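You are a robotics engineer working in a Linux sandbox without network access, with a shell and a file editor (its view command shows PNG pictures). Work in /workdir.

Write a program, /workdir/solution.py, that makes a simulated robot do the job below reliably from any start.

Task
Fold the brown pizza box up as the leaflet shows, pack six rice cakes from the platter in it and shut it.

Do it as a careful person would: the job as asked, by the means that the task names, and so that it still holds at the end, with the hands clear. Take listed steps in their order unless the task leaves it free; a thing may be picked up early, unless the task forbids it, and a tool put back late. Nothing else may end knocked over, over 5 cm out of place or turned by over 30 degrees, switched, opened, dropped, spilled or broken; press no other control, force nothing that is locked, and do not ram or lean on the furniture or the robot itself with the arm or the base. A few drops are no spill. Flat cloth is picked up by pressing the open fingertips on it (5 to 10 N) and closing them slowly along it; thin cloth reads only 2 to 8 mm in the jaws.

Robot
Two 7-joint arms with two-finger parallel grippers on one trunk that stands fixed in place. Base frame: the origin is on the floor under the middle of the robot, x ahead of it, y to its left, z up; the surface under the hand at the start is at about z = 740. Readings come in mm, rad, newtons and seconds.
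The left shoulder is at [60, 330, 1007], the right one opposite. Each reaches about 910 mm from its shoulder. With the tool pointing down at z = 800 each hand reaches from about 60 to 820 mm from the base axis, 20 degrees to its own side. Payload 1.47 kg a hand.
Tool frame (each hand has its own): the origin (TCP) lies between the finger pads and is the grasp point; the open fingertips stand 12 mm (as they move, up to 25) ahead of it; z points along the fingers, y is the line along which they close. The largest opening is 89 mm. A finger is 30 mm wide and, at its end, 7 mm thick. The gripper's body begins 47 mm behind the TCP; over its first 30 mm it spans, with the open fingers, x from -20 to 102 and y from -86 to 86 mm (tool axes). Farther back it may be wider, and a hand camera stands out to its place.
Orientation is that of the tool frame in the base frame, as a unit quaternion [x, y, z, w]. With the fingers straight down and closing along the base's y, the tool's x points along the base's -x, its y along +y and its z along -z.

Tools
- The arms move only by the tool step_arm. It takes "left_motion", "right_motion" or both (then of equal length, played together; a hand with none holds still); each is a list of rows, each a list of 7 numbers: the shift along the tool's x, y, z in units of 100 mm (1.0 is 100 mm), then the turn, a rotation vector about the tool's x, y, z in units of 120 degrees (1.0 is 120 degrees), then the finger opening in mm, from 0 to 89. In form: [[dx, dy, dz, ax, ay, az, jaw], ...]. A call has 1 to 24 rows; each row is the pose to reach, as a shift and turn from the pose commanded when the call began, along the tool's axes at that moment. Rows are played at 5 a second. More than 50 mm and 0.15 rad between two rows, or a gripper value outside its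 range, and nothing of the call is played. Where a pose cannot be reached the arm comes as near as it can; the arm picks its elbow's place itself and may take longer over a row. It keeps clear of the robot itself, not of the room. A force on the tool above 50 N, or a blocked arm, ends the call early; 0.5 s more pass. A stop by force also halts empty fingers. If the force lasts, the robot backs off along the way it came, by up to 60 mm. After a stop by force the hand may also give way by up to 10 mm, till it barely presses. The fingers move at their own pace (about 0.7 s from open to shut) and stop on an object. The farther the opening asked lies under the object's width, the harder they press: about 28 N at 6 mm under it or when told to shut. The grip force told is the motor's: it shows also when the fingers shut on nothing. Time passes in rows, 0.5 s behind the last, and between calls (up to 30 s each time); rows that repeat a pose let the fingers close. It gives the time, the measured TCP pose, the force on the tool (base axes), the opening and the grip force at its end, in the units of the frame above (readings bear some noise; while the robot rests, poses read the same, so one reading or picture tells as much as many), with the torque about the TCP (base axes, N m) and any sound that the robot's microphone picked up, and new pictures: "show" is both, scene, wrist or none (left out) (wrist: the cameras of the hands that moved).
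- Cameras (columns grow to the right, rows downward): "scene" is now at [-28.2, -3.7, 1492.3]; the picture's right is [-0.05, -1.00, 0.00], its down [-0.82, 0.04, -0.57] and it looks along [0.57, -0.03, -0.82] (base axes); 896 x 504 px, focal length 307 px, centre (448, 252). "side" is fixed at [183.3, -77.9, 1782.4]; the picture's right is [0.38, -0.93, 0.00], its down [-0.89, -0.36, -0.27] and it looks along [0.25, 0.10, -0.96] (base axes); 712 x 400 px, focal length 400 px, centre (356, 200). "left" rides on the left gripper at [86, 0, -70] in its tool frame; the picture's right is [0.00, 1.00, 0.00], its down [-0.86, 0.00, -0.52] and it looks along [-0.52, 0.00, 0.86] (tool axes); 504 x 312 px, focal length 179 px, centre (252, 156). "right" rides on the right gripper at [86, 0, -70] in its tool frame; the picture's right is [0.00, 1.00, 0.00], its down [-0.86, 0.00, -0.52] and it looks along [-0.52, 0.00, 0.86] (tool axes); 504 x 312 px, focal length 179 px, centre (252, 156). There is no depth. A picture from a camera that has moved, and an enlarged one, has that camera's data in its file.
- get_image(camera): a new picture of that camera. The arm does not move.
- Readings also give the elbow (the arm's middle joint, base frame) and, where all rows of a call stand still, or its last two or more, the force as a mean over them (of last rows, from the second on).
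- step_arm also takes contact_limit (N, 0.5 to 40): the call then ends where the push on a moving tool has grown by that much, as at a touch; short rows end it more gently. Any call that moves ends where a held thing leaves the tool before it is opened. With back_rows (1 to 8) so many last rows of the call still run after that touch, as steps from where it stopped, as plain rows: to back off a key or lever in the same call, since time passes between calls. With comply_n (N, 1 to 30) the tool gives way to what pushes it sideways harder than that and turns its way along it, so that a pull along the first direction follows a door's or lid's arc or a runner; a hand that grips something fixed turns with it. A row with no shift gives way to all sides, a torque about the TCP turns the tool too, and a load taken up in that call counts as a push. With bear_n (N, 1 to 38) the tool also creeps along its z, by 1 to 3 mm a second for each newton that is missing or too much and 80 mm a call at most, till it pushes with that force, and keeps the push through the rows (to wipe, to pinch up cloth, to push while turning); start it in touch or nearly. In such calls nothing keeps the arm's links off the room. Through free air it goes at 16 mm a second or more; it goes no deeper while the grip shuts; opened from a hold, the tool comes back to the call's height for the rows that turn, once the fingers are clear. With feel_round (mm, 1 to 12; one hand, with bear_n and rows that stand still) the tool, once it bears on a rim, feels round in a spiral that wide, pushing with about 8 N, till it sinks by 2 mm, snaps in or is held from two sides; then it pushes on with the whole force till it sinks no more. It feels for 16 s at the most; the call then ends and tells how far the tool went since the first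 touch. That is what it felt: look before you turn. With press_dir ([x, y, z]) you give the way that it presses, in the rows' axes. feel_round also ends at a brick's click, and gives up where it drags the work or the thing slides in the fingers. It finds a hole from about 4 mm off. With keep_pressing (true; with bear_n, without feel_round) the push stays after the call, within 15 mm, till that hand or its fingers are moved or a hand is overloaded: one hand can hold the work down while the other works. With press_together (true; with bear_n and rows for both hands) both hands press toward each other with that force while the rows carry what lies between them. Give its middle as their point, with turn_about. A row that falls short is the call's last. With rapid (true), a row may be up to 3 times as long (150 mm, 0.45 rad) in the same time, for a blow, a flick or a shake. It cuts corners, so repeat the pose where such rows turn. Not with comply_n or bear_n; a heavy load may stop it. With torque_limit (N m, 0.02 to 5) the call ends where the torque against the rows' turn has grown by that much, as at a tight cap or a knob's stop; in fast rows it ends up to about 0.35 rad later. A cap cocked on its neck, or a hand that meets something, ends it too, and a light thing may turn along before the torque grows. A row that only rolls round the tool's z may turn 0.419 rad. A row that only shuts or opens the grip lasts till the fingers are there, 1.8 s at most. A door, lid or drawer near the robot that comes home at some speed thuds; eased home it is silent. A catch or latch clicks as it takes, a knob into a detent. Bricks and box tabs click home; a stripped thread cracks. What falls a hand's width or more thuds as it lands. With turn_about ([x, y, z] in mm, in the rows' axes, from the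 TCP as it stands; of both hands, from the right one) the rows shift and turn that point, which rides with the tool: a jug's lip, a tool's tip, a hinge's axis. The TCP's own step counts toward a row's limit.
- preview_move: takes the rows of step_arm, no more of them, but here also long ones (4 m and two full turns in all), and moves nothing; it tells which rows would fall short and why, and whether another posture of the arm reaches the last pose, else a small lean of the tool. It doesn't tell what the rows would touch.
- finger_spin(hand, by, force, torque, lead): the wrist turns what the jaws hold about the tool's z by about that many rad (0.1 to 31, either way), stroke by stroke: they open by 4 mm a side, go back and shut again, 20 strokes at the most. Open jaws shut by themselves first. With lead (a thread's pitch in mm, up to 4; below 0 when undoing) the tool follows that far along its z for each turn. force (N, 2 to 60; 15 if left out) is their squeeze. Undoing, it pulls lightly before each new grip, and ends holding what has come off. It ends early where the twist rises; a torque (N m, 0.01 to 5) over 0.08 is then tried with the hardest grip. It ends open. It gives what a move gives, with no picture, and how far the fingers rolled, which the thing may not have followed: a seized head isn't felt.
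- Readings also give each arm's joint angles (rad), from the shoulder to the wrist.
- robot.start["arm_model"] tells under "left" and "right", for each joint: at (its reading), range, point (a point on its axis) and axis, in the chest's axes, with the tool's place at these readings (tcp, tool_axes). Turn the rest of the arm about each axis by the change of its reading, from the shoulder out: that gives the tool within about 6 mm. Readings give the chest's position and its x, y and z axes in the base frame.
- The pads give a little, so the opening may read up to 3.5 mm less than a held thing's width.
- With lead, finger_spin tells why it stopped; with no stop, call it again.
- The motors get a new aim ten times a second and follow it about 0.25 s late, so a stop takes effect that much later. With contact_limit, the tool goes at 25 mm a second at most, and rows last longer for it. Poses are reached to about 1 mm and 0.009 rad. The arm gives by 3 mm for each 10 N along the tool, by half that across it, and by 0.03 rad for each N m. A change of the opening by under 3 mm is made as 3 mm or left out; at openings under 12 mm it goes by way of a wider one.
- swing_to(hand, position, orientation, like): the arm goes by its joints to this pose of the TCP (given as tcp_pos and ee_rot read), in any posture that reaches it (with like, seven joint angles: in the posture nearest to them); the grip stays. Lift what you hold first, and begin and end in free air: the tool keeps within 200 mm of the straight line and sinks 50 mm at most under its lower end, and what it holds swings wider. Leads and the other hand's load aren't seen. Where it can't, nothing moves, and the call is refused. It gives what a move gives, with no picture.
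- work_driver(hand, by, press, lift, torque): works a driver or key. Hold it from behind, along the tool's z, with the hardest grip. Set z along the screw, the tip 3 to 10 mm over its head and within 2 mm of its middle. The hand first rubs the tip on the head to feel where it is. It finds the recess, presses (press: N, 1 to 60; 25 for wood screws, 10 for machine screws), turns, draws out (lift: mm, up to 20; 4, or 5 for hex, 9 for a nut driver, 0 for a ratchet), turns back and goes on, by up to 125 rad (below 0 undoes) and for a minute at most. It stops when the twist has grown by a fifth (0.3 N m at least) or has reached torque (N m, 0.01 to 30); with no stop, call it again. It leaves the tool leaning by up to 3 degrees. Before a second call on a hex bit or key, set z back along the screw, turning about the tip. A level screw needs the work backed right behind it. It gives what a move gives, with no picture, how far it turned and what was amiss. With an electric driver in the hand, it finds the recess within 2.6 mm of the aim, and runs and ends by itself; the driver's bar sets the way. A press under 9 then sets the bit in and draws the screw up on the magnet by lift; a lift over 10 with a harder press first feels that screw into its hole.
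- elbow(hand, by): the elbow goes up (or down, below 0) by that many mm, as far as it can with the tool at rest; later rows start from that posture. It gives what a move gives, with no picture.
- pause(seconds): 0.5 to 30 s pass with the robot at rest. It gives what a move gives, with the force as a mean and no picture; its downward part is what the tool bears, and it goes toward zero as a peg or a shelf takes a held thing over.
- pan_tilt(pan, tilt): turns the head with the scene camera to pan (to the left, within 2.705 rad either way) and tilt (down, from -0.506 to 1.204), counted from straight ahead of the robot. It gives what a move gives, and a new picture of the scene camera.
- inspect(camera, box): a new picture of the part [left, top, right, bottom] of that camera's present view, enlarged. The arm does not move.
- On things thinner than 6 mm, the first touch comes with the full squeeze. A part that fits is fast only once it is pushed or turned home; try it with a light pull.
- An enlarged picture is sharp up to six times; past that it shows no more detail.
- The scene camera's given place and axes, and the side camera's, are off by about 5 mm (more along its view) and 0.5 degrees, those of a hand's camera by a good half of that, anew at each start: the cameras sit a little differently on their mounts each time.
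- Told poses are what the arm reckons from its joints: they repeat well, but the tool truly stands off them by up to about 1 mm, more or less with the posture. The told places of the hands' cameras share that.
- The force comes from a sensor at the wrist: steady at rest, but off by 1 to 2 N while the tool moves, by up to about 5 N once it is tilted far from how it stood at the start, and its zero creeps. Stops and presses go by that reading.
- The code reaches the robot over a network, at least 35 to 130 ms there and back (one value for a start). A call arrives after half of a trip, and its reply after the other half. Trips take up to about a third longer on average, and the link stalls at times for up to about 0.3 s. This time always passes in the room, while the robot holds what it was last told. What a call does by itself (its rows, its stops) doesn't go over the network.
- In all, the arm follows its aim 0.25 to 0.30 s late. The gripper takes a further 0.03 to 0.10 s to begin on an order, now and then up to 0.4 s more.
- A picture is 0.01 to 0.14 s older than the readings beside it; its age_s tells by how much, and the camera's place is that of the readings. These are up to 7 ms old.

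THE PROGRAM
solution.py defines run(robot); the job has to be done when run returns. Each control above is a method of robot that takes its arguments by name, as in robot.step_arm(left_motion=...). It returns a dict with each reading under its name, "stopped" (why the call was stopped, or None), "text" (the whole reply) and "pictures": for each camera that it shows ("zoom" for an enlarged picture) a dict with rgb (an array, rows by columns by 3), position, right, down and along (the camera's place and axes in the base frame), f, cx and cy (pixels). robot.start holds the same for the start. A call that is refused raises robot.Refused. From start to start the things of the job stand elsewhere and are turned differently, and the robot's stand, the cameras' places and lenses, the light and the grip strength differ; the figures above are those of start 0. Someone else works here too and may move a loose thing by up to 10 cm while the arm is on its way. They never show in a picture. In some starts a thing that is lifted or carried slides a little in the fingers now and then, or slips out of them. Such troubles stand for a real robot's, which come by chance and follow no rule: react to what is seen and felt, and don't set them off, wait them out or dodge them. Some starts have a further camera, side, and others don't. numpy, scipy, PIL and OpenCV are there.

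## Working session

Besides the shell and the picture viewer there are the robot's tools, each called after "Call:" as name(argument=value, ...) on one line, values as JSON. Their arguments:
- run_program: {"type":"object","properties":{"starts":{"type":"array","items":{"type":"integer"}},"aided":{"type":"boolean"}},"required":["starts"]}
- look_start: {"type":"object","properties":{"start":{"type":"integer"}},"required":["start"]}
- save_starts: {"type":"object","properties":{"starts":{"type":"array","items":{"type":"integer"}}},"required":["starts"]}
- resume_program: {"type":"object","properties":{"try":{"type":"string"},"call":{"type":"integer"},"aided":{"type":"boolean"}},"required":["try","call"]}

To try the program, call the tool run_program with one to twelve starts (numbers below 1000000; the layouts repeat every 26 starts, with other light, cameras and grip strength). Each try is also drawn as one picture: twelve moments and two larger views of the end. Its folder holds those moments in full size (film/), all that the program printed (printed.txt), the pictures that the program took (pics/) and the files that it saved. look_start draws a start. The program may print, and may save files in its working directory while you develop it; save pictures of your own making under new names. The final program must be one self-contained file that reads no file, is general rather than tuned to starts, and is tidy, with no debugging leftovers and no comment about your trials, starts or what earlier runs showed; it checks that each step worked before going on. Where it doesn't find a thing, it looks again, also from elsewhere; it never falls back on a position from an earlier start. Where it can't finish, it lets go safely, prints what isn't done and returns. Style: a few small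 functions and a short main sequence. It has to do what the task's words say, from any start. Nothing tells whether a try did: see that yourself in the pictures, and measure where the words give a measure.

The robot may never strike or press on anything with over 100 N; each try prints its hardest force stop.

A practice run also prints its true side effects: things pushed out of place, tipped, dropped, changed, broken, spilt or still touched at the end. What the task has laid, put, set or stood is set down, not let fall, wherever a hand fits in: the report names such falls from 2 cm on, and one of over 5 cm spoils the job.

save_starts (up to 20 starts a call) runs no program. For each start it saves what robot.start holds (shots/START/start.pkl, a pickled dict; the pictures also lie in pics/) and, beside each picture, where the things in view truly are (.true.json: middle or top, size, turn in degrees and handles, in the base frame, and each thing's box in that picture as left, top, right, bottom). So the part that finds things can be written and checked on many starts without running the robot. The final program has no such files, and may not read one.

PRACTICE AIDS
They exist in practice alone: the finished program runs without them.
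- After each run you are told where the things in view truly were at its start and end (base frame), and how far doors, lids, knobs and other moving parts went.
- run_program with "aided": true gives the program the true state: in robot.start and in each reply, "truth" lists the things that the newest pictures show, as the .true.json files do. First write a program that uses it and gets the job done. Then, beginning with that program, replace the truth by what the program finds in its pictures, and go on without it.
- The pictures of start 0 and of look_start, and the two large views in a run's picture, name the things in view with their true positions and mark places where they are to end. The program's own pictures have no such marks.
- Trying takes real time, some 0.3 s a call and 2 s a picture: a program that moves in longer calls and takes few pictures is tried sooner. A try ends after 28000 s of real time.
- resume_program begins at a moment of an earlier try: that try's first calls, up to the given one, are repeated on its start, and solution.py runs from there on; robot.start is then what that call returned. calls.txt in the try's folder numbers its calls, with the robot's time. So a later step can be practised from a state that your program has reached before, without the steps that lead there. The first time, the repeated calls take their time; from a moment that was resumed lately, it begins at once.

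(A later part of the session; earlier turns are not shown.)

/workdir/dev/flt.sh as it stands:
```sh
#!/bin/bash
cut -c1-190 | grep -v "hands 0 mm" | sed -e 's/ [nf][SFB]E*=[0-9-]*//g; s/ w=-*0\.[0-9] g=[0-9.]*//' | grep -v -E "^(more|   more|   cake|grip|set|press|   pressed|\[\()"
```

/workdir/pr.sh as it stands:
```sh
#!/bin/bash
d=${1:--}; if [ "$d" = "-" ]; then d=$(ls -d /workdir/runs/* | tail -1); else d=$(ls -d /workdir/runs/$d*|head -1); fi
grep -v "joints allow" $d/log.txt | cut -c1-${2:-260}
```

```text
truly, at the start (base frame, mm): brown pizza box middle [500.0, 66.0, 741.0], turned 0.0 degrees; rice cake middle [425.0, -292.0, 758.0], turned -87.0 degrees; brown pizza box inside top [500.0, 68.0, 743.0], turned 0.0 degrees; rice cake middle [575.0, -292.0, 758.0], turned -89.0 degrees; rice cake middle [500.0, -292.0, 758.0], turned -94.0 degrees; rice cake middle [425.0, -218.0, 758.0], turned -87.0 degrees; rice cake middle [500.0, -218.0, 758.0], turned -94.0 degrees; rice cake middle [575.0, -218.0, 758.0], turned -89.0 degrees; brown pizza box left side middle [388.0, 66.0, 741.0], turned to 0.0 degrees (shut 90.0, open 0.0); brown pizza box back wall middle [500.0, 183.0, 741.0], turned to -0.0 degrees (shut 90.0, open 0.0); brown pizza box left back ear middle [389.0, 183.0, 741.0], turned to 0.0 degrees (shut 90.0, open 0.0); brown pizza box front wall middle [500.0, -50.0, 741.0], turned to -0.0 degrees (shut 90.0, open 0.0); brown pizza box left front ear middle [388.0, -51.0, 741.0], turned to -0.0 degrees (shut 90.0, open 0.0); platter middle [500.0, -255.0, 746.0], turned -90.0 degrees; brown pizza box right side middle [612.0, 66.0, 741.0], turned to 0.0 degrees (shut 90.0, open 0.0); brown pizza box wall top middle [500.0, -79.0, 741.0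], turned to -0.0 degrees (shut 90.0, open 0.0)
truly, at the end (base frame, mm): brown pizza box middle [343.0, -30.0, 741.0], turned 2.0 degrees; rice cake middle [292.0, 6.0, 757.0], turned -88.0 degrees; brown pizza box inside top [343.0, -28.0, 743.0], turned 2.0 degrees; rice cake middle [294.0, -64.0, 757.0], turned -88.0 degrees; rice cake middle [341.0, 7.0, 757.0], turned -88.0 degrees; rice cake middle [343.0, -62.0, 757.0], turned -88.0 degrees; rice cake middle [390.0, 9.0, 757.0], turned -88.0 degrees; rice cake middle [392.0, -61.0, 757.0], turned -88.0 degrees; brown pizza box lid flap middle [341.0, 24.0, 941.0], turned to 96.1 degrees (shut 90.0, open 0.0); brown pizza box lid middle [339.0, 67.0, 866.0], turned to 51.2 degrees (shut 90.0, open 0.0); brown pizza box right lid wing middle [424.0, 50.0, 864.0], turned to 82.6 degrees (shut 90.0, open 0.0); brown pizza box wall top middle [345.0, -119.0, 792.0], turned to 83.6 degrees (shut 90.0, open 0.0); brown pizza box front wall middle [346.0, -122.0, 767.0], turned to 89.5 degrees (shut 90.0, open 0.0); brown pizza box right front ear middle [403.0, -117.0, 767.0], turned to 89.6 degrees (shut 90.0, open 0.0); brown pizza box left lid wing middle [257.0, 44.0, 864.0], turned to 85.8 degrees (shut 90.0, open 0.0); brown pizza box inner wall middle [345.0, -115.0, 768.0], turned to 95.5 degrees (shut 90.0, open 0.0)
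truly, parts that move: brown pizza box left side turns from 90 (shut) to 0 (open) degrees: 0 at the start, 0 to 148.8 on the way, 88.8 at the end; brown pizza box back wall turns from 90 (shut) to 0 (open) degrees: -0 at the start, -0.2 to 85.7 on the way, 23.6 at the end; brown pizza box left back ear turns from 90 (shut) to 0 (open) degrees: 0 at the start, -36.7 to 172 on the way, 89.8 at the end; brown pizza box front wall turns from 90 (shut) to 0 (open) degrees: -0 at the start, -0 to 90.6 on the way, 89.5 at the end; brown pizza box left front ear turns from 90 (shut) to 0 (open) degrees: -0 at the start, -36.8 to 172 on the way, 89.6 at the end; brown pizza box right side turns from 90 (shut) to 0 (open) degrees: 0 at the start, 0 to 147 on the way, 88.8 at the end; brown pizza box wall top turns from 90 (shut) to 0 (open) degrees: -0 at the start, -0 to 98.3 on the way, 83.6 at the end; brown pizza box lid turns from 90 (shut) to 0 (open) degrees: 0 at the start, -1.6 to 90.1 on the way, 51.2 at the end

start 13: the program ran to its end; ended at 355 s after 301 calls; force stops 0; side effects: gift box lid is still touched; picture: runs/024_start13/film.png
truly, at the start (base frame, mm): brown pizza box middle [600.0, 116.0, 741.0], turned 0.0 degrees; rice cake middle [600.0, -168.0, 758.0], turned -94.0 degrees; brown pizza box inside top [600.0, 118.0, 743.0], turned 0.0 degrees; rice cake middle [675.0, -242.0, 758.0], turned -89.0 degrees; rice cake middle [600.0, -242.0, 758.0], turned -94.0 degrees; rice cake middle [525.0, -168.0, 758.0], turned -87.0 degrees; rice cake middle [675.0, -168.0, 758.0], turned -89.0 degrees; rice cake middle [525.0, -242.0, 758.0], turned -87.0 degrees; brown pizza box left side middle [488.0, 116.0, 741.0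], turned to 0.0 degrees (shut 90.0, open 0.0); brown pizza box left front ear middle [488.0, -1.0, 741.0], turned to -0.0 degrees (shut 90.0, open 0.0); brown pizza box left back ear middle [489.0, 233.0, 741.0], turned to 0.0 degrees (shut 90.0, open 0.0); brown pizza box front wall middle [600.0, 0.0, 741.0], turned to -0.0 degrees (shut 90.0, open 0.0); platter middle [600.0, -205.0, 746.0], turned -90.0 degrees; brown pizza box wall top middle [600.0, -29.0, 741.0], turned to -0.0 degrees (shut 90.0, open 0.0); brown pizza box back wall middle [600.0, 233.0, 741.0], turned to -0.0 degrees (shut 90.0, open 0.0); brown pizza box inner wall middle [600.0, -57.0, 741.0], turned to 0.0 degrees (shut 90.0, open 0.0)
truly, at the end (base frame, mm): brown pizza box middle [447.0, -5.0, 741.0], turned 3.0 degrees; rice cake middle [397.0, 30.0, 757.0], turned -87.0 degrees; brown pizza box inside top [447.0, -3.0, 743.0], turned 3.0 degrees; rice cake middle [400.0, -39.0, 757.0], turned -87.0 degrees; rice cake middle [445.0, 33.0, 757.0], turned -87.0 degrees; rice cake middle [448.0, -37.0, 757.0], turned -87.0 degrees; rice cake middle [494.0, 36.0, 757.0], turned -87.0 degrees; rice cake middle [498.0, -34.0, 757.0], turned -87.0 degrees; brown pizza box lid flap middle [445.0, 49.0, 939.0], turned to 102.4 degrees (shut 90.0, open 0.0); brown pizza box lid middle [443.0, 91.0, 866.0], turned to 51.3 degrees (shut 90.0, open 0.0); brown pizza box right lid wing middle [524.0, 76.0, 863.0], turned to 94.4 degrees (shut 90.0, open 0.0); brown pizza box wall top middle [452.0, -93.0, 792.0], turned to 84.9 degrees (shut 90.0, open 0.0); brown pizza box left lid wing middle [363.0, 68.0, 863.0], turned to 94.7 degrees (shut 90.0, open 0.0); brown pizza box front wall middle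 [452.0, -96.0, 767.0], turned to 89.4 degrees (shut 90.0, open 0.0); brown pizza box right front ear middle [509.0, -90.0, 767.0], turned to 89.6 degrees (shut 90.0, open 0.0); brown pizza box inner wall middle [451.0, -89.0, 767.0], turned to 94.2 degrees (shut 90.0, open 0.0)
truly, parts that move: brown pizza box left side turns from 90 (shut) to 0 (open) degrees: 0 at the start, 0 to 144.1 on the way, 88.6 at the end; brown pizza box left front ear turns from 90 (shut) to 0 (open) degrees: -0 at the start, -22 to 170.7 on the way, 89.6 at the end; brown pizza box left back ear turns from 90 (shut) to 0 (open) degrees: 0 at the start, -22 to 172 on the way, 91.8 at the end; brown pizza box front wall turns from 90 (shut) to 0 (open) degrees: -0 at the start, -0 to 90.7 on the way, 89.4 at the end; brown pizza box wall top turns from 90 (shut) to 0 (open) degrees: -0 at the start, -0 to 98.4 on the way, 84.9 at the end; brown pizza box back wall turns from 90 (shut) to 0 (open) degrees: -0 at the start, -0.4 to 85.7 on the way, 21.8 at the end; brown pizza box inner wall turns from 90 (shut) to 0 (open) degrees: 0 at the start, 0 to 109.5 on the way, 94.2 at the end; brown pizza box lid turns from 90 (shut) to 0 (open) degrees: 0 at the start, -1.6 to 90.4 on the way, 51.3 at the end

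start 16: the program ran to its end; ended at 368 s after 291 calls; force stops 0; side effects: gift box lid is still touched; picture: runs/024_start16/film.png
truly, at the start (base frame, mm): brown pizza box middle [500.0, 16.0, 741.0], turned 0.0 degrees; rice cake middle [575.0, -268.0, 758.0], turned -89.0 degrees; brown pizza box inside top [500.0, 18.0, 743.0], turned 0.0 degrees; rice cake middle [425.0, -342.0, 758.0], turned -87.0 degrees; rice cake middle [575.0, -342.0, 758.0], turned -89.0 degrees; rice cake middle [500.0, -268.0, 758.0], turned -94.0 degrees; rice cake middle [425.0, -268.0, 758.0], turned -87.0 degrees; rice cake middle [500.0, -342.0, 758.0], turned -94.0 degrees; brown pizza box left side middle [388.0, 16.0, 741.0], turned to 0.0 degrees (shut 90.0, open 0.0); brown pizza box front wall middle [500.0, -100.0, 741.0], turned to -0.0 degrees (shut 90.0, open 0.0); brown pizza box left front ear middle [388.0, -101.0, 741.0], turned to -0.0 degrees (shut 90.0, open 0.0); brown pizza box wall top middle [500.0, -129.0, 741.0], turned to -0.0 degrees (shut 90.0, open 0.0); brown pizza box back wall middle [500.0, 133.0, 741.0], turned to -0.0 degrees (shut 90.0, open 0.0); platter middle [500.0, -305.0, 746.0], turned -90.0 degrees; brown pizza box right side middle [612.0, 16.0, 741.0], turned to 0.0 degrees (shut 90.0, open 0.0); brown pizza box left back ear middle [389.0, 133.0, 741.0], turned to 0.0 degrees (shut 90.0, open 0.0)
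truly, at the end (base frame, mm): brown pizza box middle [342.0, -30.0, 741.0], turned 2.0 degrees; rice cake middle [292.0, 7.0, 757.0], turned -88.0 degrees; brown pizza box inside top [342.0, -28.0, 743.0], turned 2.0 degrees; rice cake middle [295.0, -63.0, 757.0], turned -88.0 degrees; rice cake middle [341.0, 8.0, 757.0], turned -88.0 degrees; rice cake middle [343.0, -61.0, 757.0], turned -88.0 degrees; rice cake middle [390.0, 11.0, 757.0], turned -88.0 degrees; rice cake middle [392.0, -59.0, 757.0], turned -88.0 degrees; brown pizza box lid flap middle [340.0, 27.0, 939.0], turned to 102.5 degrees (shut 90.0, open 0.0); brown pizza box lid middle [339.0, 68.0, 865.0], turned to 51.5 degrees (shut 90.0, open 0.0); brown pizza box right lid wing middle [420.0, 51.0, 863.0], turned to 95.4 degrees (shut 90.0, open 0.0); brown pizza box wall top middle [345.0, -118.0, 792.0], turned to 84.9 degrees (shut 90.0, open 0.0); brown pizza box front wall middle [345.0, -121.0, 767.0], turned to 89.4 degrees (shut 90.0, open 0.0); brown pizza box left lid wing middle [259.0, 46.0, 863.0], turned to 95.8 degrees (shut 90.0, open 0.0); brown pizza box right front ear middle [403.0, -116.0, 767.0], turned to 89.6 degrees (shut 90.0, open 0.0); brown pizza box inner wall middle [345.0, -114.0, 767.0], turned to 94.3 degrees (shut 90.0, open 0.0)
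truly, parts that move: brown pizza box left side turns from 90 (shut) to 0 (open) degrees: 0 at the start, 0 to 148.2 on the way, 88.8 at the end; brown pizza box front wall turns from 90 (shut) to 0 (open) degrees: -0 at the start, -0 to 90.8 on the way, 89.4 at the end; brown pizza box left front ear turns from 90 (shut) to 0 (open) degrees: -0 at the start, -34.4 to 171.1 on the way, 89.6 at the end; brown pizza box wall top turns from 90 (shut) to 0 (open) degrees: -0 at the start, -0 to 98.5 on the way, 84.9 at the end; brown pizza box back wall turns from 90 (shut) to 0 (open) degrees: -0 at the start, -0.1 to 85.7 on the way, 22.6 at the end; brown pizza box right side turns from 90 (shut) to 0 (open) degrees: 0 at the start, 0 to 146.4 on the way, 88.8 at the end; brown pizza box left back ear turns from 90 (shut) to 0 (open) degrees: 0 at the start, -34.4 to 171.2 on the way, 92.1 at the end; brown pizza box lid turns from 90 (shut) to 0 (open) degrees: 0 at the start, -1.5 to 90.6 on the way, 51.5 at the end

start 17: the program ran to its end; ended at 372 s after 295 calls; force stops 0; side effects: rice cake broken; gift box lid is still touched; picture: runs/024_start17/film.png
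truly, at the start (base frame, mm): brown pizza box middle [550.0, 66.0, 741.0], turned 0.0 degrees; rice cake middle [475.0, -292.0, 758.0], turned -87.0 degrees; brown pizza box inside top [550.0, 68.0, 743.0], turned 0.0 degrees; rice cake middle [625.0, -292.0, 758.0], turned -89.0 degrees; rice cake middle [550.0, -218.0, 758.0], turned -94.0 degrees; rice cake middle [625.0, -218.0, 758.0], turned -89.0 degrees; rice cake middle [550.0, -292.0, 758.0], turned -94.0 degrees; rice cake middle [475.0, -218.0, 758.0], turned -87.0 degrees; brown pizza box left side middle [438.0, 66.0, 741.0], turned to 0.0 degrees (shut 90.0, open 0.0); brown pizza box left back ear middle [439.0, 183.0, 741.0], turned to 0.0 degrees (shut 90.0, open 0.0); platter middle [550.0, -255.0, 746.0], turned -90.0 degrees; brown pizza box left front ear middle [438.0, -51.0, 741.0], turned to -0.0 degrees (shut 90.0, open 0.0); brown pizza box back wall middle [550.0, 183.0, 741.0], turned to -0.0 degrees (shut 90.0, open 0.0); brown pizza box front wall middle [550.0, -50.0, 741.0], turned to -0.0 degrees (shut 90.0, open 0.0); brown pizza box wall top middle [550.0, -79.0, 741.0], turned to -0.0 degrees (shut 90.0, open 0.0); brown pizza box inner wall middle [550.0, -107.0, 741.0], turned to 0.0 degrees (shut 90.0, open 0.0)
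truly, at the end (base frame, mm): brown pizza box middle [393.0, -30.0, 741.0], turned 2.0 degrees; rice cake middle [343.0, 7.0, 757.0], turned -88.0 degrees; brown pizza box inside top [393.0, -28.0, 743.0], turned 2.0 degrees; rice cake middle [391.0, 9.0, 757.0], turned -88.0 degrees; rice cake middle [394.0, -61.0, 757.0], turned -88.0 degrees; rice cake middle [440.0, 11.0, 757.0], turned -88.0 degrees; rice cake middle [443.0, -59.0, 757.0], turned -88.0 degrees; rice cake middle [475.0, -218.0, 758.0], turned -87.0 degrees; brown pizza box lid flap middle [392.0, 28.0, 940.0], turned to 102.5 degrees (shut 90.0, open 0.0); brown pizza box lid middle [390.0, 69.0, 866.0], turned to 50.8 degrees (shut 90.0, open 0.0); brown pizza box right lid wing middle [471.0, 52.0, 864.0], turned to 95.5 degrees (shut 90.0, open 0.0); brown pizza box wall top middle [396.0, -118.0, 792.0], turned to 90.0 degrees (shut 90.0, open 0.0); brown pizza box left lid wing middle [311.0, 46.0, 864.0], turned to 95.2 degrees (shut 90.0, open 0.0); brown pizza box front wall middle [396.0, -121.0, 767.0], turned to 89.4 degrees (shut 90.0, open 0.0); brown pizza box right front ear middle [454.0, -116.0, 767.0], turned to 89.6 degrees (shut 90.0, open 0.0); brown pizza box inner wall middle [396.0, -114.0, 767.0], turned to 89.2 degrees (shut 90.0, open 0.0)
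truly, parts that move: brown pizza box left side turns from 90 (shut) to 0 (open) degrees: 0 at the start, 0 to 146.6 on the way, 88.9 at the end; brown pizza box left back ear turns from 90 (shut) to 0 (open) degrees: 0 at the start, -27.9 to 171.4 on the way, 89.4 at the end; brown pizza box left front ear turns from 90 (shut) to 0 (open) degrees: -0 at the start, -27.9 to 170.3 on the way, 89.6 at the end; brown pizza box back wall turns from 90 (shut) to 0 (open) degrees: -0 at the start, -0 to 85.8 on the way, 23.1 at the end; brown pizza box front wall turns from 90 (shut) to 0 (open) degrees: -0 at the start, -0 to 90.8 on the way, 89.4 at the end; brown pizza box wall top turns from 90 (shut) to 0 (open) degrees: -0 at the start, -0 to 98.5 on the way, 90 at the end; brown pizza box inner wall turns from 90 (shut) to 0 (open) degrees: 0 at the start, 0 to 109.6 on the way, 89.2 at the end; brown pizza box lid turns from 90 (shut) to 0 (open) degrees: 0 at the start, -1.5 to 90 on the way, 50.8 at the end

start 24: the program ran to its end; ended at 353 s after 290 calls; force stops 0; side effects: gift box lid is still touched; picture: runs/024_start24/film.png
truly, at the start (base frame, mm): brown pizza box middle [500.0, 66.0, 741.0], turned 0.0 degrees; rice cake middle [425.0, -292.0, 758.0], turned -87.0 degrees; brown pizza box inside top [500.0, 68.0, 743.0], turned 0.0 degrees; rice cake middle [500.0, -218.0, 758.0], turned -94.0 degrees; rice cake middle [575.0, -292.0, 758.0], turned -89.0 degrees; rice cake middle [425.0, -218.0, 758.0], turned -87.0 degrees; rice cake middle [500.0, -292.0, 758.0], turned -94.0 degrees; rice cake middle [575.0, -218.0, 758.0], turned -89.0 degrees; brown pizza box left side middle [388.0, 66.0, 741.0], turned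 to 0.0 degrees (shut 90.0, open 0.0); platter middle [500.0, -255.0, 746.0], turned -90.0 degrees; brown pizza box left front ear middle [388.0, -51.0, 741.0], turned to -0.0 degrees (shut 90.0, open 0.0); brown pizza box front wall middle [500.0, -50.0, 741.0], turned to -0.0 degrees (shut 90.0, open 0.0); brown pizza box left back ear middle [389.0, 183.0, 741.0], turned to 0.0 degrees (shut 90.0, open 0.0); brown pizza box wall top middle [500.0, -79.0, 741.0], turned to -0.0 degrees (shut 90.0, open 0.0); brown pizza box inner wall middle [500.0, -107.0, 741.0], turned to 0.0 degrees (shut 90.0, open 0.0); brown pizza box back wall middle [500.0, 183.0, 741.0], turned to -0.0 degrees (shut 90.0, open 0.0)
truly, at the end (base frame, mm): brown pizza box middle [342.0, -30.0, 741.0], turned 2.0 degrees; rice cake middle [292.0, 6.0, 757.0], turned -88.0 degrees; brown pizza box inside top [342.0, -28.0, 743.0], turned 2.0 degrees; rice cake middle [295.0, -64.0, 757.0], turned -88.0 degrees; rice cake middle [341.0, 8.0, 757.0], turned -88.0 degrees; rice cake middle [343.0, -63.0, 757.0], turned -88.0 degrees; rice cake middle [390.0, 9.0, 757.0], turned -88.0 degrees; rice cake middle [392.0, -61.0, 757.0], turned -88.0 degrees; brown pizza box lid flap middle [340.0, 25.0, 941.0], turned to 96.1 degrees (shut 90.0, open 0.0); brown pizza box lid middle [339.0, 68.0, 866.0], turned to 51.3 degrees (shut 90.0, open 0.0); brown pizza box right lid wing middle [420.0, 51.0, 864.0], turned to 94.8 degrees (shut 90.0, open 0.0); brown pizza box wall top middle [345.0, -119.0, 792.0], turned to 82.6 degrees (shut 90.0, open 0.0); brown pizza box left lid wing middle [259.0, 45.0, 864.0], turned to 95.1 degrees (shut 90.0, open 0.0); brown pizza box front wall middle [345.0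, -122.0, 767.0], turned to 89.5 degrees (shut 90.0, open 0.0); brown pizza box right front ear middle [403.0, -116.0, 767.0], turned to 89.6 degrees (shut 90.0, open 0.0); brown pizza box inner wall middle [345.0, -115.0, 768.0], turned to 96.5 degrees (shut 90.0, open 0.0)
truly, parts that move: brown pizza box left side turns from 90 (shut) to 0 (open) degrees: 0 at the start, 0 to 148.2 on the way, 88.8 at the end; brown pizza box left front ear turns from 90 (shut) to 0 (open) degrees: -0 at the start, -34.5 to 172 on the way, 89.6 at the end; brown pizza box front wall turns from 90 (shut) to 0 (open) degrees: -0 at the start, -0 to 90.6 on the way, 89.5 at the end; brown pizza box left back ear turns from 90 (shut) to 0 (open) degrees: 0 at the start, -34.5 to 171.8 on the way, 89.5 at the end; brown pizza box wall top turns from 90 (shut) to 0 (open) degrees: -0 at the start, -0 to 98.1 on the way, 82.6 at the end; brown pizza box inner wall turns from 90 (shut) to 0 (open) degrees: 0 at the start, 0 to 108.2 on the way, 96.5 at the end; brown pizza box back wall turns from 90 (shut) to 0 (open) degrees: -0 at the start, -0 to 85.5 on the way, 22.3 at the end; brown pizza box lid turns from 90 (shut) to 0 (open) degrees: 0 at the start, -1.5 to 90.7 on the way, 51.3 at the end

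start 25: the program ran to its end; ended at 376 s after 301 calls; force stops 0; side effects: gift box lid is still touched; picture: runs/024_start25/film.png
truly, at the start (base frame, mm): brown pizza box middle [600.0, 66.0, 741.0], turned 0.0 degrees; rice cake middle [675.0, -218.0, 758.0], turned -89.0 degrees; brown pizza box inside top [600.0, 68.0, 743.0], turned 0.0 degrees; rice cake middle [600.0, -218.0, 758.0], turned -94.0 degrees; rice cake middle [525.0, -292.0, 758.0], turned -87.0 degrees; rice cake middle [600.0, -292.0, 758.0], turned -94.0 degrees; rice cake middle [675.0, -292.0, 758.0], turned -89.0 degrees; rice cake middle [525.0, -218.0, 758.0], turned -87.0 degrees; brown pizza box left side middle [488.0, 66.0, 741.0], turned to 0.0 degrees (shut 90.0, open 0.0); brown pizza box left back ear middle [489.0, 183.0, 741.0], turned to 0.0 degrees (shut 90.0, open 0.0); brown pizza box back wall middle [600.0, 183.0, 741.0], turned to -0.0 degrees (shut 90.0, open 0.0); brown pizza box left front ear middle [488.0, -51.0, 741.0], turned to -0.0 degrees (shut 90.0, open 0.0); brown pizza box left lid wing middle [498.0, 298.0, 741.0], turned to 0.0 degrees (shut 90.0, open 0.0); brown pizza box front wall middle [600.0, -50.0, 741.0], turned to -0.0 degrees (shut 90.0, open 0.0); platter middle [600.0, -255.0, 746.0], turned -90.0 degrees; brown pizza box lid middle [600.0, 295.0, 741.0], turned to 0.0 degrees (shut 90.0, open 0.0)
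truly, at the end (base frame, mm): brown pizza box middle [444.0, -29.0, 741.0], turned 2.0 degrees; rice cake middle [394.0, 7.0, 757.0], turned -88.0 degrees; brown pizza box inside top [444.0, -27.0, 743.0], turned 2.0 degrees; rice cake middle [397.0, -63.0, 757.0], turned -88.0 degrees; rice cake middle [443.0, 9.0, 757.0], turned -88.0 degrees; rice cake middle [446.0, -61.0, 757.0], turned -88.0 degrees; rice cake middle [492.0, 11.0, 757.0], turned -88.0 degrees; rice cake middle [494.0, -59.0, 757.0], turned -88.0 degrees; brown pizza box lid flap middle [442.0, 26.0, 939.0], turned to 102.5 degrees (shut 90.0, open 0.0); brown pizza box lid middle [441.0, 68.0, 866.0], turned to 51.5 degrees (shut 90.0, open 0.0); brown pizza box right lid wing middle [522.0, 51.0, 863.0], turned to 94.9 degrees (shut 90.0, open 0.0); brown pizza box wall top middle [447.0, -117.0, 792.0], turned to 86.1 degrees (shut 90.0, open 0.0); brown pizza box left lid wing middle [361.0, 46.0, 863.0], turned to 95.2 degrees (shut 90.0, open 0.0); brown pizza box front wall middle [447.0, -120.0, 767.0], turned to 89.4 degrees (shut 90.0, open 0.0); brown pizza box right front ear middle [504.0, -115.0, 767.0], turned to 89.6 degrees (shut 90.0, open 0.0); brown pizza box inner wall middle [447.0, -113.0, 767.0], turned to 93.0 degrees (shut 90.0, open 0.0)
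truly, parts that move: brown pizza box left side turns from 90 (shut) to 0 (open) degrees: 0 at the start, 0 to 146.2 on the way, 88.8 at the end; brown pizza box left back ear turns from 90 (shut) to 0 (open) degrees: 0 at the start, -27.9 to 170.6 on the way, 89.1 at the end; brown pizza box back wall turns from 90 (shut) to 0 (open) degrees: -0 at the start, -0.1 to 86.1 on the way, 24.4 at the end; brown pizza box left front ear turns from 90 (shut) to 0 (open) degrees: -0 at the start, -27.9 to 171 on the way, 89.6 at the end; brown pizza box left lid wing turns from 90 (shut) to 0 (open) degrees: 0 at the start, 0 to 172 on the way, 95.2 at the end; brown pizza box front wall turns from 90 (shut) to 0 (open) degrees: -0 at the start, -0 to 90.8 on the way, 89.4 at the end; brown pizza box lid turns from 90 (shut) to 0 (open) degrees: 0 at the start, -1.5 to 90.5 on the way, 51.5 at the end; brown pizza box right lid wing turns from 90 (shut) to 0 (open) degrees: 0 at the start, 0 to 171.4 on the way, 94.9 at the end
```

```bash
cd /workdir; for s in 1 13; do echo "#### $s"; ./pr.sh 024_start$s 210 | sed -n '/== 8/,$p' | sed -e 's/ [nf][SFB]E*=[0-9-]*//g'; done
```

```text
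#### 1
   == 8 crease_front t=168.3: x=452 y=117 yaw=2.0 WT=44 FW=38
over r t=174.6 e=[0.3 0.5 3.7] F=[-2.1 -2.7  7.1] w=0.0 g=18.1 
   over t=174.6: x=452 y=118 yaw=2.0 WT=80 IW=7 FW=91
SHORT/STOP ['left'] None [array([ 3.9, -0.2,  7.9])] 
   let go t=177.2: x=452 y=118 yaw=2.0 WT=82 IW=7 FW=91
taken l t=179.1 e=[ 1.3 -0.3  1.4] F=[ 0.6 -1.2  5.6] w=0.0 g=18.9 
taken r t=179.1 e=[0.5 0.8 1. ] F=[0.1 0.9 2.8] w=0.0 g=18.1 
backed l t=181.6 e=[ 1.3 -0.1  0.9] F=[ 0.4 -0.7  4.9] w=0.0 g=18.5 
backed r t=181.6 e=[ 0.3 -0.8 -0.9] F=[-0.2 -0.4  0.1] w=0.0 g=18.5 
   backed t=181.6: x=452 y=118 yaw=2.0 IW=9 WT=97 FW=91
tucked l t=184.3 e=[1.8 2.3 0.8] F=[0.6 4.2 3.8] w=0.0 g=18.5 
tucked r t=184.3 e=[ 0.6 -1.8 -0.9] F=[-0.4 -2.5  0. ] w=0.0 g=19.2 
   tucked t=184.3: x=452 y=116 yaw=2.0 WT=98 IW=58 FW=90
more 6 4 l t=185.7 e=[ 2.5  6.  -1.5] F=[ 1.4  9.  -0.7] w=0.0 g=18.5 
more 6 4 r t=185.7 e=[ 2.6 -5.5  0.3] F=[-0.5 -8.7  3.2] w=0.0 g=18.5 
   more t=185.7: x=452 y=116 yaw=3.0 WT=98 IW=59 FW=90
more 12 8 l t=187.2 e=[ 2.9  9.3 -2.2] F=[ 0.9 13.6 -1.5] w=0.0 g=18.2 
more 12 8 r t=187.2 e=[ 4.3 -9.1  1.4] F=[ -1.5 -14.2   6.9] w=0.0 g=18.6 
   more t=187.2: x=452 y=115 yaw=4.0 WT=96 IW=61 FW=90
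more 17 10 l t=188.7 e=[ 3.4 11.1 -2.9] F=[-0.6 17.1 -1.5] w=0.0 g=18.1 
more 17 10 r t=188.7 e=[  5.3 -11.7   2.1] F=[ -1.2 -17.8   8.2] w=0.0 g=18.2 
   more t=188.7: x=452 y=115 yaw=5.0 IW=79 WT=84 FW=90
more 20 10 l t=190.0 e=[ 3.3 11.3 -2. ] F=[-0.1 16.8  0.9] w=0.0 g=18.2 
more 20 10 r t=190.0 e=[  5.4 -11.7   1.6] F=[ -0.6 -17.5   6.9] w=0.0 g=18.3 
   more t=190.0: x=451 y=117 yaw=5.0 IW=97 WT=74 FW=89
more 20 2 l t=191.6 e=[ 3.8 11.3  4.3] F=[-5.5 21.4 17.8] w=0.0 g=18.5 
more 20 2 r t=191.6 e=[  5.3 -11.7  -1.5] F=[  2.8 -15.3  -0.3] w=0.0 g=18.8 
   more t=191.6: x=451 y=117 yaw=6.0 IW=97 WT=74 FW=89
more 22 -4 l t=193.1 e=[ 5.3 12.6  5.1] F=[-4.7 22.8 18.8] w=0.0 g=18.2 
more 22 -4 r t=193.1 e=[  5.9 -14.2  -3.5] F=[  3.3 -17.9  -2.8] w=0.0 g=18.4 
   more t=193.1: x=451 y=115 yaw=6.0 IW=98 WT=73 FW=89
more 26 8 l t=195.2 e=[ 4.3 14.4 -5.4] F=[ 1.8 20.  -7.3] w=0.0 g=18.2 
more 26 8 r t=195.2 e=[  5.6 -13.6   2.2] F=[ -1.8 -20.1   8.2] w=0.0 g=18.4 
   more t=195.2: x=447 y=117 yaw=8.0 IW=109 WT=71 FW=90
SOUND 197.1 ['heard: click, click']
more 28 -2 l t=197.1 e=[ 4.5 14.3  1.9] F=[-5.7 25.8 13.6] w=0.0 g=18.7 ['heard: click, click']
more 28 -2 r t=197.1 e=[  5.7 -16.9  -3.2] F=[  1.6 -22.   -0.5] w=0.0 g=18.6 ['heard: click, click']
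   more t=197.1: x=446 y=114 yaw=9.0 IW=101 WT=80 FW=90
   == 9 roll_front t=204.1: x=443 y=116 yaw=7.0 WT=80 FW=90 IW=99
pinch r t=207.3 e=[ 0.1 -0.8 -0.6] F=[-0.4  0.3  0.1] w=9.8 g=22.9 
   pinch t=207.3: x=443 y=116 yaw=7.0 WT=80 IW=100 FW=90
open r t=211.2 e=[ 0.1 -1.  -1.1] F=[-0.3  0.4  0.3] w=25.7 g=0.1 
   == 10 place_tray t=212.4: x=443 y=-6 yaw=2.0 WT=80 IW=99 FW=90
press right [-5.5 -3.2 23.7]
   raised t=224.7: x=444 y=-6 yaw=2.0 FL=2 BW=86 IW=99 FW=90
   == 11 raise_lid t=228.9: x=444 y=-6 yaw=2.0 IW=99 FW=90 BW=28 WT=80
   forked t=236.0: x=444 y=-5 yaw=2.0 fW=88 FL=-2 IW=99 BW=30
forked l t=236.0 e=[ 0.   0.7 -1. ] F=[ 2.8 -0.3 -0.8] w=3.1 g=8.1 
   == 12 start_far_wing t=240.5: x=445 y=-5 yaw=2.0 IW=99 FW=90 BW=29 WT=80
press right [-6.5 -8.2 22.5]
   == 13 lay_lid t=247.8: x=443 y=-6 yaw=2.0 tilt=23 fW=43 BW=23
   ready t=250.8: x=443 y=-6 yaw=2.0 tilt=23 fW=43 BW=23
   held t=256.1: x=443 y=-6 yaw=2.0 tilt=23 fW=159 BW=23
max l t=256.1 e=[2.2 1.9 1.9] F=[2.5 3.2 4.5] w=0.0 g=18.6 
   == 14 fold_far_wing t=259.3: x=443 y=-6 yaw=2.0 tilt=23 fW=88 BW=23
   held t=268.3: x=447 y=-6 yaw=2.0 tilt=23 nW=162 fW=88 BW=23
max l t=268.3 e=[-1.1  0.1 -0.5] F=[-3.2  2.1  4.4] w=0.0 g=19.0 
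   == 15 fold_near_wing t=271.7: x=447 y=-6 yaw=2.0 tilt=23 fW=88 nW=90 BW=23
   held t=287.5: x=447 y=-6 yaw=2.0 tilt=23 FL=172 fW=88 nW=90 BW=23
max l t=287.5 e=[1.4 1.4 0.6] F=[-0.6  2.7  5.6] w=0.0 g=18.6 
   == 16 fold_flap t=290.4: x=447 y=-6 yaw=2.0 tilt=23 fW=88 nW=90 FL=103 BW=23
   before t=295.8: x=447 y=-6 yaw=3.0 FL=103 fW=88 LID=-2 nW=90 WT=80 FW=90
grip 41 r t=299.2 e=[ 0.6 -0.3 -0.7] F=[-0.2  0.2  0.6] w=42.9 g=4.1 
set r t=302.3 e=[ 0.1  0.  -1.3] F=[-0.2  0.3 -0.7] w=42.9 g=3.9 
   cake t=303.7: x=447 y=-6 yaw=3.0 FL=103 BW=23 WT=80 IW=99
grip 41 r t=308.4 e=[-0.1  0.6  0.1] F=[ 0.1 -0.2  0.3] w=42.9 g=4.1 
set r t=311.4 e=[ 0.1 -0.1 -0.2] F=[-0.1 -0.1 -0.5] w=42.9 g=4.1 
   cake t=312.9: x=447 y=-6 yaw=3.0 WT=80 FL=103 IW=99 FW=90
grip 40.5 r t=316.6 e=[-0.3 -0.3  0.5] F=[ 0.  -0.1  0.1] w=42.5 g=5.8 
set r t=319.9 e=[-0.   0.2 -0.5] F=[-0.3  0.1  0.4] w=42.5 g=5.8 
   cake t=321.4: x=447 y=-6 yaw=3.0 FL=103 BW=23 WT=80 IW=99
grip 40.5 r t=325.2 e=[ 0.1 -0.1  0.2] F=[-0.1  0.   0.6] w=42.5 g=5.1 
set r t=328.4 e=[1.  0.1 2.4] F=[-1.2 -1.1  6.4] w=42.9 g=5.4 
   cake t=330.3: x=447 y=-6 yaw=3.0 WT=80 IW=99 FL=103 FW=90
grip 40 r t=334.1 e=[-0.2 -0.1  0.8] F=[0.  0.2 0.2] w=42.5 g=6.0 
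set r t=338.1 e=[0.8 0.1 0.2] F=[0.1 1.2 2.2] w=42.5 g=6.4 
   cake t=340.4: x=447 y=-6 yaw=3.0 FL=103 BW=23 WT=80 IW=99
grip 41.5 r t=345.2 e=[-0.6 -0.7 -0.7] F=[-0.2  0.3  0.6] w=42.9 g=4.1 
set r t=348.5 e=[-0.6 -0.4 -1.1] F=[-0.1  0.2 -0.3] w=42.9 g=3.5 
   cake t=350.0: x=447 y=-6 yaw=3.0 WT=80 FL=103 IW=99 FW=90
[([396.0, 29.0, 757.0], -87.0), ([400.0, -40.0, 757.0], -87.0), ([446.0, 33.0, 757.0], -87.0), ([450.0, -37.0, 757.0], -87.0), ([495.0, 35.0, 757.0], -87.0), ([498.0, -35.0, 757.0], -87.0)]
   == 17 pack t=350.0: x=447 y=-6 yaw=3.0 WT=80 FL=103 IW=99 FW=90
press right [-2.4 -0.9 14.1]
   up t=359.3: x=448 y=-6 yaw=3.0 WT=81 FL=103 FW=90 IW=98 LID=8 nW=90
up l t=359.3 e=[-0.1  0.5  0.3] F=[0.4 0.8 0.2] w=0.0 g=18.8 
   tuck t=361.8: x=448 y=-6 yaw=3.0 WT=81 FW=90 IW=98 FL=103 LID=39 nW=90
tuck l t=361.8 e=[0.4 0.8 0.9] F=[0.1 1.1 0.6] w=0.0 g=18.6 
   tuck t=363.9: x=448 y=-6 yaw=3.0 WT=81 FL=103 FW=90 IW=98 LID=69 nW=90
tuck l t=363.9 e=[0.1 0.2 0.8] F=[-0.1  0.6  0.6] w=0.0 g=18.8 
   tuck t=365.4: x=448 y=-6 yaw=3.0 WT=81 FL=117 FW=90 IW=98 LID=80 nW=90
tuck l t=365.4 e=[0.3 1.5 1.1] F=[-0.1  2.2  3.1] w=0.0 g=18.6 
home l t=368.3 e=[0.3 0.2 1. ] F=[0.4 0.2 1.8] w=0.0 g=19.0 
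   home t=368.3: x=448 y=-6 yaw=3.0 WT=81 FL=103 IW=98 LID=90 FW=90 fW=88
off l t=370.0 e=[0.4 0.2 0.3] F=[ 0.   0.4 -0.1] w=0.0 g=18.6 
   off t=370.0: x=448 y=-6 yaw=3.0 FL=103 WT=81 LID=80 IW=98 FW=90 nW=90
   later t=375.3: x=448 y=-6 yaw=3.0 FL=102 LID=51 fW=88 WT=81 FW=90 nW=90 IW=98
Traceback (most recent call last):
  File "solution.py", line 611, in run
    try: run_(robot)
         ~~~~^^^^^^^
  File "solution.py", line 629, in run_
    step(rig, box); peek(rig, box, cam, f'== {i} {step.__name__}')
    ~~~~^^^^^^^^^^
  File "solution.py", line 602, in shut
    if box.get('LID', 90) < 80: raise RuntimeError('lid open')
                                ^^^^^^^^^^^^^^^^^^^^^^^^^^^^^^
RuntimeError: lid open

#### 13
   == 8 crease_front t=158.9: x=452 y=117 yaw=3.0 WT=44 FW=37
over r t=164.8 e=[0.2 0.7 3.4] F=[ 0.  -1.5  5.4] w=0.0 g=22.9 
   over t=164.8: x=452 y=117 yaw=3.0 WT=77 IW=8 FW=91
   let go t=167.3: x=452 y=118 yaw=3.0 WT=79 IW=6 FW=91
taken l t=168.7 e=[ 0.4 -0.3  1.6] F=[-1.2 -2.6  6.9] w=0.0 g=22.6 
taken r t=168.7 e=[-0.3  0.1 -0.1] F=[1.1 0.7 0.3] w=0.0 g=23.0 
backed l t=171.1 e=[ 0.4 -0.3  1.4] F=[-0.9 -2.9  6.4] w=0.0 g=22.6 
backed r t=171.1 e=[ 0.2  0.1 -0. ] F=[1.2 0.6 0.1] w=0.0 g=21.8 
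   backed t=171.1: x=453 y=118 yaw=3.0 WT=94 IW=10 FW=91
tucked l t=173.6 e=[1.2 2.8 1.1] F=[-1.4  4.   7.7] w=0.0 g=22.4 
tucked r t=173.6 e=[ 0.5 -1.4 -0.1] F=[ 1.3 -2.8  0.5] w=0.0 g=22.7 
   tucked t=173.6: x=453 y=118 yaw=3.0 WT=98 IW=58 FW=90
more 6 4 l t=174.8 e=[ 2.3  6.7 -2.4] F=[0.1 8.6 0.9] w=0.0 g=22.3 
more 6 4 r t=174.8 e=[ 2.3 -5.7  1.4] F=[ 1.4 -9.1  3.1] w=0.0 g=22.5 
   more t=174.8: x=453 y=116 yaw=4.0 WT=97 IW=59 FW=90
more 12 8 l t=176.1 e=[ 2.7 10.1 -3.3] F=[ 0.4 13.7 -0.8] w=0.0 g=22.4 
more 12 8 r t=176.1 e=[ 4.1 -8.7  2.6] F=[  0.9 -14.4   7.3] w=0.0 g=22.9 
   more t=176.1: x=453 y=116 yaw=5.0 WT=94 IW=64 FW=90
more 17 10 l t=177.3 e=[ 2.9 10.2 -2.9] F=[-0.1 14.1  0.3] w=0.0 g=22.3 
more 17 10 r t=177.3 e=[  4.7 -10.6   3.2] F=[  2.  -15.1   5.5] w=0.0 g=23.3 
   more t=177.3: x=452 y=117 yaw=6.0 IW=92 WT=76 FW=90
more 20 10 l t=178.4 e=[ 2.8 10.9 -2.3] F=[-1.7 16.6  1.9] w=0.0 g=23.0 
more 20 10 r t=178.4 e=[  5.  -11.2   3. ] F=[  1.2 -17.9   7.6] w=0.0 g=22.7 
   more t=178.4: x=452 y=117 yaw=6.0 IW=105 WT=70 FW=90
more 20 2 l t=179.9 e=[ 3.4 10.2  3.5] F=[-4.4 17.7 15.3] w=0.0 g=22.8 
more 20 2 r t=179.9 e=[  5.  -11.7  -0.1] F=[  3.9 -15.6   1.8] w=0.0 g=22.7 
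   more t=179.9: x=452 y=117 yaw=6.0 IW=106 WT=70 FW=90
more 22 -4 l t=181.2 e=[ 4.3 11.3  2.8] F=[-3.3 19.4 15.4] w=0.0 g=22.9 
more 22 -4 r t=181.2 e=[  5.  -13.   -2.4] F=[  4.1 -17.2  -2. ] w=0.0 g=22.3 
   more t=181.2: x=451 y=116 yaw=7.0 IW=109 WT=69 FW=90
more 26 8 l t=183.1 e=[ 4.3 14.8 -7. ] F=[ 1.8 20.1 -8.4] w=0.0 g=22.3 
more 26 8 r t=183.1 e=[  5.8 -13.5   4.3] F=[ -0.5 -21.1  11.1] w=0.0 g=22.5 
   more t=183.1: x=448 y=117 yaw=9.0 IW=110 WT=70 FW=90
more 28 -2 l t=184.8 e=[ 4.3 14.4  0.5] F=[-3.7 23.8  9.5] w=0.0 g=22.1 
more 28 -2 r t=184.8 e=[  5.7 -17.1  -1.7] F=[  2.5 -23.6   1.1] w=0.0 g=22.6 
   more t=184.8: x=447 y=115 yaw=9.0 IW=109 WT=71 FW=90
   == 9 roll_front t=191.9: x=444 y=117 yaw=8.0 WT=74 IW=105 FW=90
pinch r t=194.8 e=[-0.6 -0.6  0.2] F=[-0.1 -0.1  0.1] w=9.7 g=27.8 
   pinch t=194.8: x=444 y=117 yaw=8.0 WT=74 IW=106 FW=90
open r t=198.2 e=[-0.2 -0.6 -0. ] F=[ 0.  -0.1 -0.1] w=26.5 g=0.1 
   == 10 place_tray t=199.4: x=443 y=-5 yaw=2.0 WT=75 IW=104 FW=90
press right [-6.1 -4.8 23.7]
   raised t=211.9: x=444 y=-5 yaw=2.0 FL=2 BW=86 IW=103 FW=90
   == 11 raise_lid t=216.7: x=444 y=-5 yaw=2.0 IW=102 BW=28 FW=90 WT=77
   forked t=223.3: x=444 y=-5 yaw=2.0 fW=87 IW=102 BW=30
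forked l t=223.3 e=[ 0.7 -0.5  0.2] F=[ 1.7 -3.8  1.7] w=3.2 g=10.8 
   == 12 start_far_wing t=228.1: x=445 y=-5 yaw=2.0 IW=102 BW=29 FW=90 WT=77
press right [-5.7 -6.3 20.2]
   == 13 lay_lid t=235.9: x=443 y=-5 yaw=2.0 tilt=23 fW=42 BW=23
   ready t=238.8: x=443 y=-5 yaw=2.0 tilt=23 fW=42 BW=23
   held t=243.8: x=443 y=-5 yaw=2.0 tilt=23 fW=172 BW=23
max l t=243.8 e=[ 0.6 -1.1  1.7] F=[ 1.9 -1.9  4.6] w=0.0 g=22.4 
   == 14 fold_far_wing t=246.7: x=443 y=-5 yaw=2.0 tilt=23 fW=94 BW=23
   held t=255.1: x=446 y=-5 yaw=2.0 tilt=22 nW=172 fW=94 BW=22
max l t=255.1 e=[-1.5 -1.5  0.5] F=[-2.5 -2.7  5. ] w=0.0 g=22.8 
   == 15 fold_near_wing t=258.9: x=446 y=-5 yaw=2.0 tilt=22 fW=94 nW=95 BW=22
   held t=274.9: x=446 y=-5 yaw=2.0 tilt=22 FL=172 fW=94 nW=95 BW=22
max l t=274.9 e=[ 0.3 -0.   1.2] F=[ 1.3 -1.2  3.8] w=0.0 g=22.9 
   == 16 fold_flap t=277.7: x=446 y=-5 yaw=2.0 tilt=22 fW=94 nW=95 FL=103 BW=22
   before t=282.8: x=447 y=-5 yaw=3.0 FL=103 fW=94 LID=-2 nW=95 WT=77 FW=90
grip 41 r t=285.7 e=[ 0.2 -0.1  0.3] F=[ 0.1 -0.4 -0.1] w=42.8 g=3.9 
set r t=288.6 e=[-0.2  0.2 -0.1] F=[-0.3  0.2 -0.2] w=42.8 g=4.3 
   cake t=290.0: x=447 y=-5 yaw=3.0 FL=103 BW=22 WT=77 IW=102
grip 41 r t=293.6 e=[-0.1 -0.3  0.2] F=[ 0.1 -0.4  0.3] w=42.3 g=4.6 
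set r t=296.5 e=[ 0.4 -0.1 -0.1] F=[-0.2 -0.2 -0.3] w=42.3 g=4.9 
   cake t=297.9: x=447 y=-5 yaw=3.0 WT=77 FL=103 IW=102 FW=90
grip 40.5 r t=301.2 e=[ 0.3 -0.2 -0. ] F=[ 0.  -0.3  0.1] w=42.3 g=5.6 
set r t=304.4 e=[ 0.6 -0.6 -0.1] F=[ 0.1  0.2 -0.7] w=42.3 g=4.7 
   cake t=305.8: x=447 y=-5 yaw=3.0 FL=103 BW=22 WT=77 IW=102
grip 40.5 r t=309.5 e=[-0.1  0.1 -0. ] F=[ 0.  -0.2  0. ] w=42.3 g=6.0 
set r t=312.7 e=[-0.2 -0.6 -0.4] F=[-0.2 -0.9  1.1] w=42.3 g=5.7 
   cake t=314.0: x=447 y=-5 yaw=3.0 WT=77 IW=102 FL=103 FW=90
grip 40 r t=317.6 e=[0.1 0.3 0.3] F=[ 0.2 -0.4  0.8] w=42.3 g=5.7 
set r t=321.1 e=[ 0.3  0.6 -0.1] F=[ 0.1 -0.5  0. ] w=42.3 g=5.8 
   cake t=322.5: x=447 y=-5 yaw=3.0 FL=103 BW=22 WT=78 IW=102
grip 41.5 r t=326.1 e=[0.1 0.2 0.3] F=[-0.1 -0.2  0.4] w=42.8 g=4.4 
set r t=329.0 e=[-0.2  0.2  0.2] F=[-0.1 -0.2 -0.4] w=42.8 g=4.7 
   cake t=330.4: x=447 y=-5 yaw=3.0 WT=78 FL=103 IW=102 FW=90
[([396.0, 30.0, 757.0], -87.0), ([400.0, -39.0, 757.0], -87.0), ([445.0, 33.0, 757.0], -87.0), ([448.0, -37.0, 757.0], -87.0), ([494.0, 36.0, 757.0], -87.0), ([497.0, -34.0, 757.0], -87.0)]
   == 17 pack t=330.4: x=447 y=-5 yaw=3.0 WT=78 FL=103 IW=102 FW=90
SOUND 335.3 ['heard: click, click']
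press right [-5.8 -1.  17.4]
   up t=339.9: x=447 y=-5 yaw=3.0 WT=84 FL=103 FW=90 IW=95 LID=8 nW=95
up l t=339.9 e=[-0.1  0.2  0.3] F=[ 0.2 -1.1  1.6] w=0.0 g=22.4 
   tuck t=342.9: x=447 y=-5 yaw=3.0 WT=84 FW=90 IW=95 FL=103 LID=39 nW=95
tuck l t=342.9 e=[-0.3 -0.6 -0.1] F=[-0.6 -0.7  1.8] w=0.0 g=23.1 
   tuck t=344.8: x=447 y=-5 yaw=3.0 WT=85 FL=104 FW=90 IW=94 LID=69 nW=95
tuck l t=344.8 e=[-0.2 -0.2  0.4] F=[ 0.  -0.3  2.4] w=0.0 g=22.5 
   tuck t=346.0: x=447 y=-5 yaw=3.0 WT=85 FL=119 FW=90 IW=94 LID=80 nW=95
tuck l t=346.0 e=[-0.3  0.2  0.6] F=[-1.4 -0.4  3.3] w=0.0 g=22.5 
home l t=348.5 e=[ 0.  -0.4  0.1] F=[ 0.4 -1.3  2.1] w=0.0 g=23.1 
   home t=348.5: x=447 y=-5 yaw=3.0 WT=85 FL=102 IW=94 FW=89 LID=90 nW=95
off l t=349.9 e=[-0.1 -0.3 -0.1] F=[ 0.2 -1.   1.1] w=0.0 g=22.5 
   off t=349.9: x=447 y=-5 yaw=3.0 FL=102 WT=85 LID=79 IW=94 FW=89 nW=95
   later t=354.9: x=447 y=-5 yaw=3.0 FL=102 LID=51 fW=94 WT=85 nW=95 FW=89 IW=94
Traceback (most recent call last):
  File "solution.py", line 611, in run
    try: run_(robot)
         ~~~~^^^^^^^
  File "solution.py", line 629, in run_
    step(rig, box); peek(rig, box, cam, f'== {i} {step.__name__}')
    ~~~~^^^^^^^^^^
  File "solution.py", line 602, in shut
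    if box.get('LID', 90) < 80: raise RuntimeError('lid open')
                                ^^^^^^^^^^^^^^^^^^^^^^^^^^^^^^
RuntimeError: lid open
```

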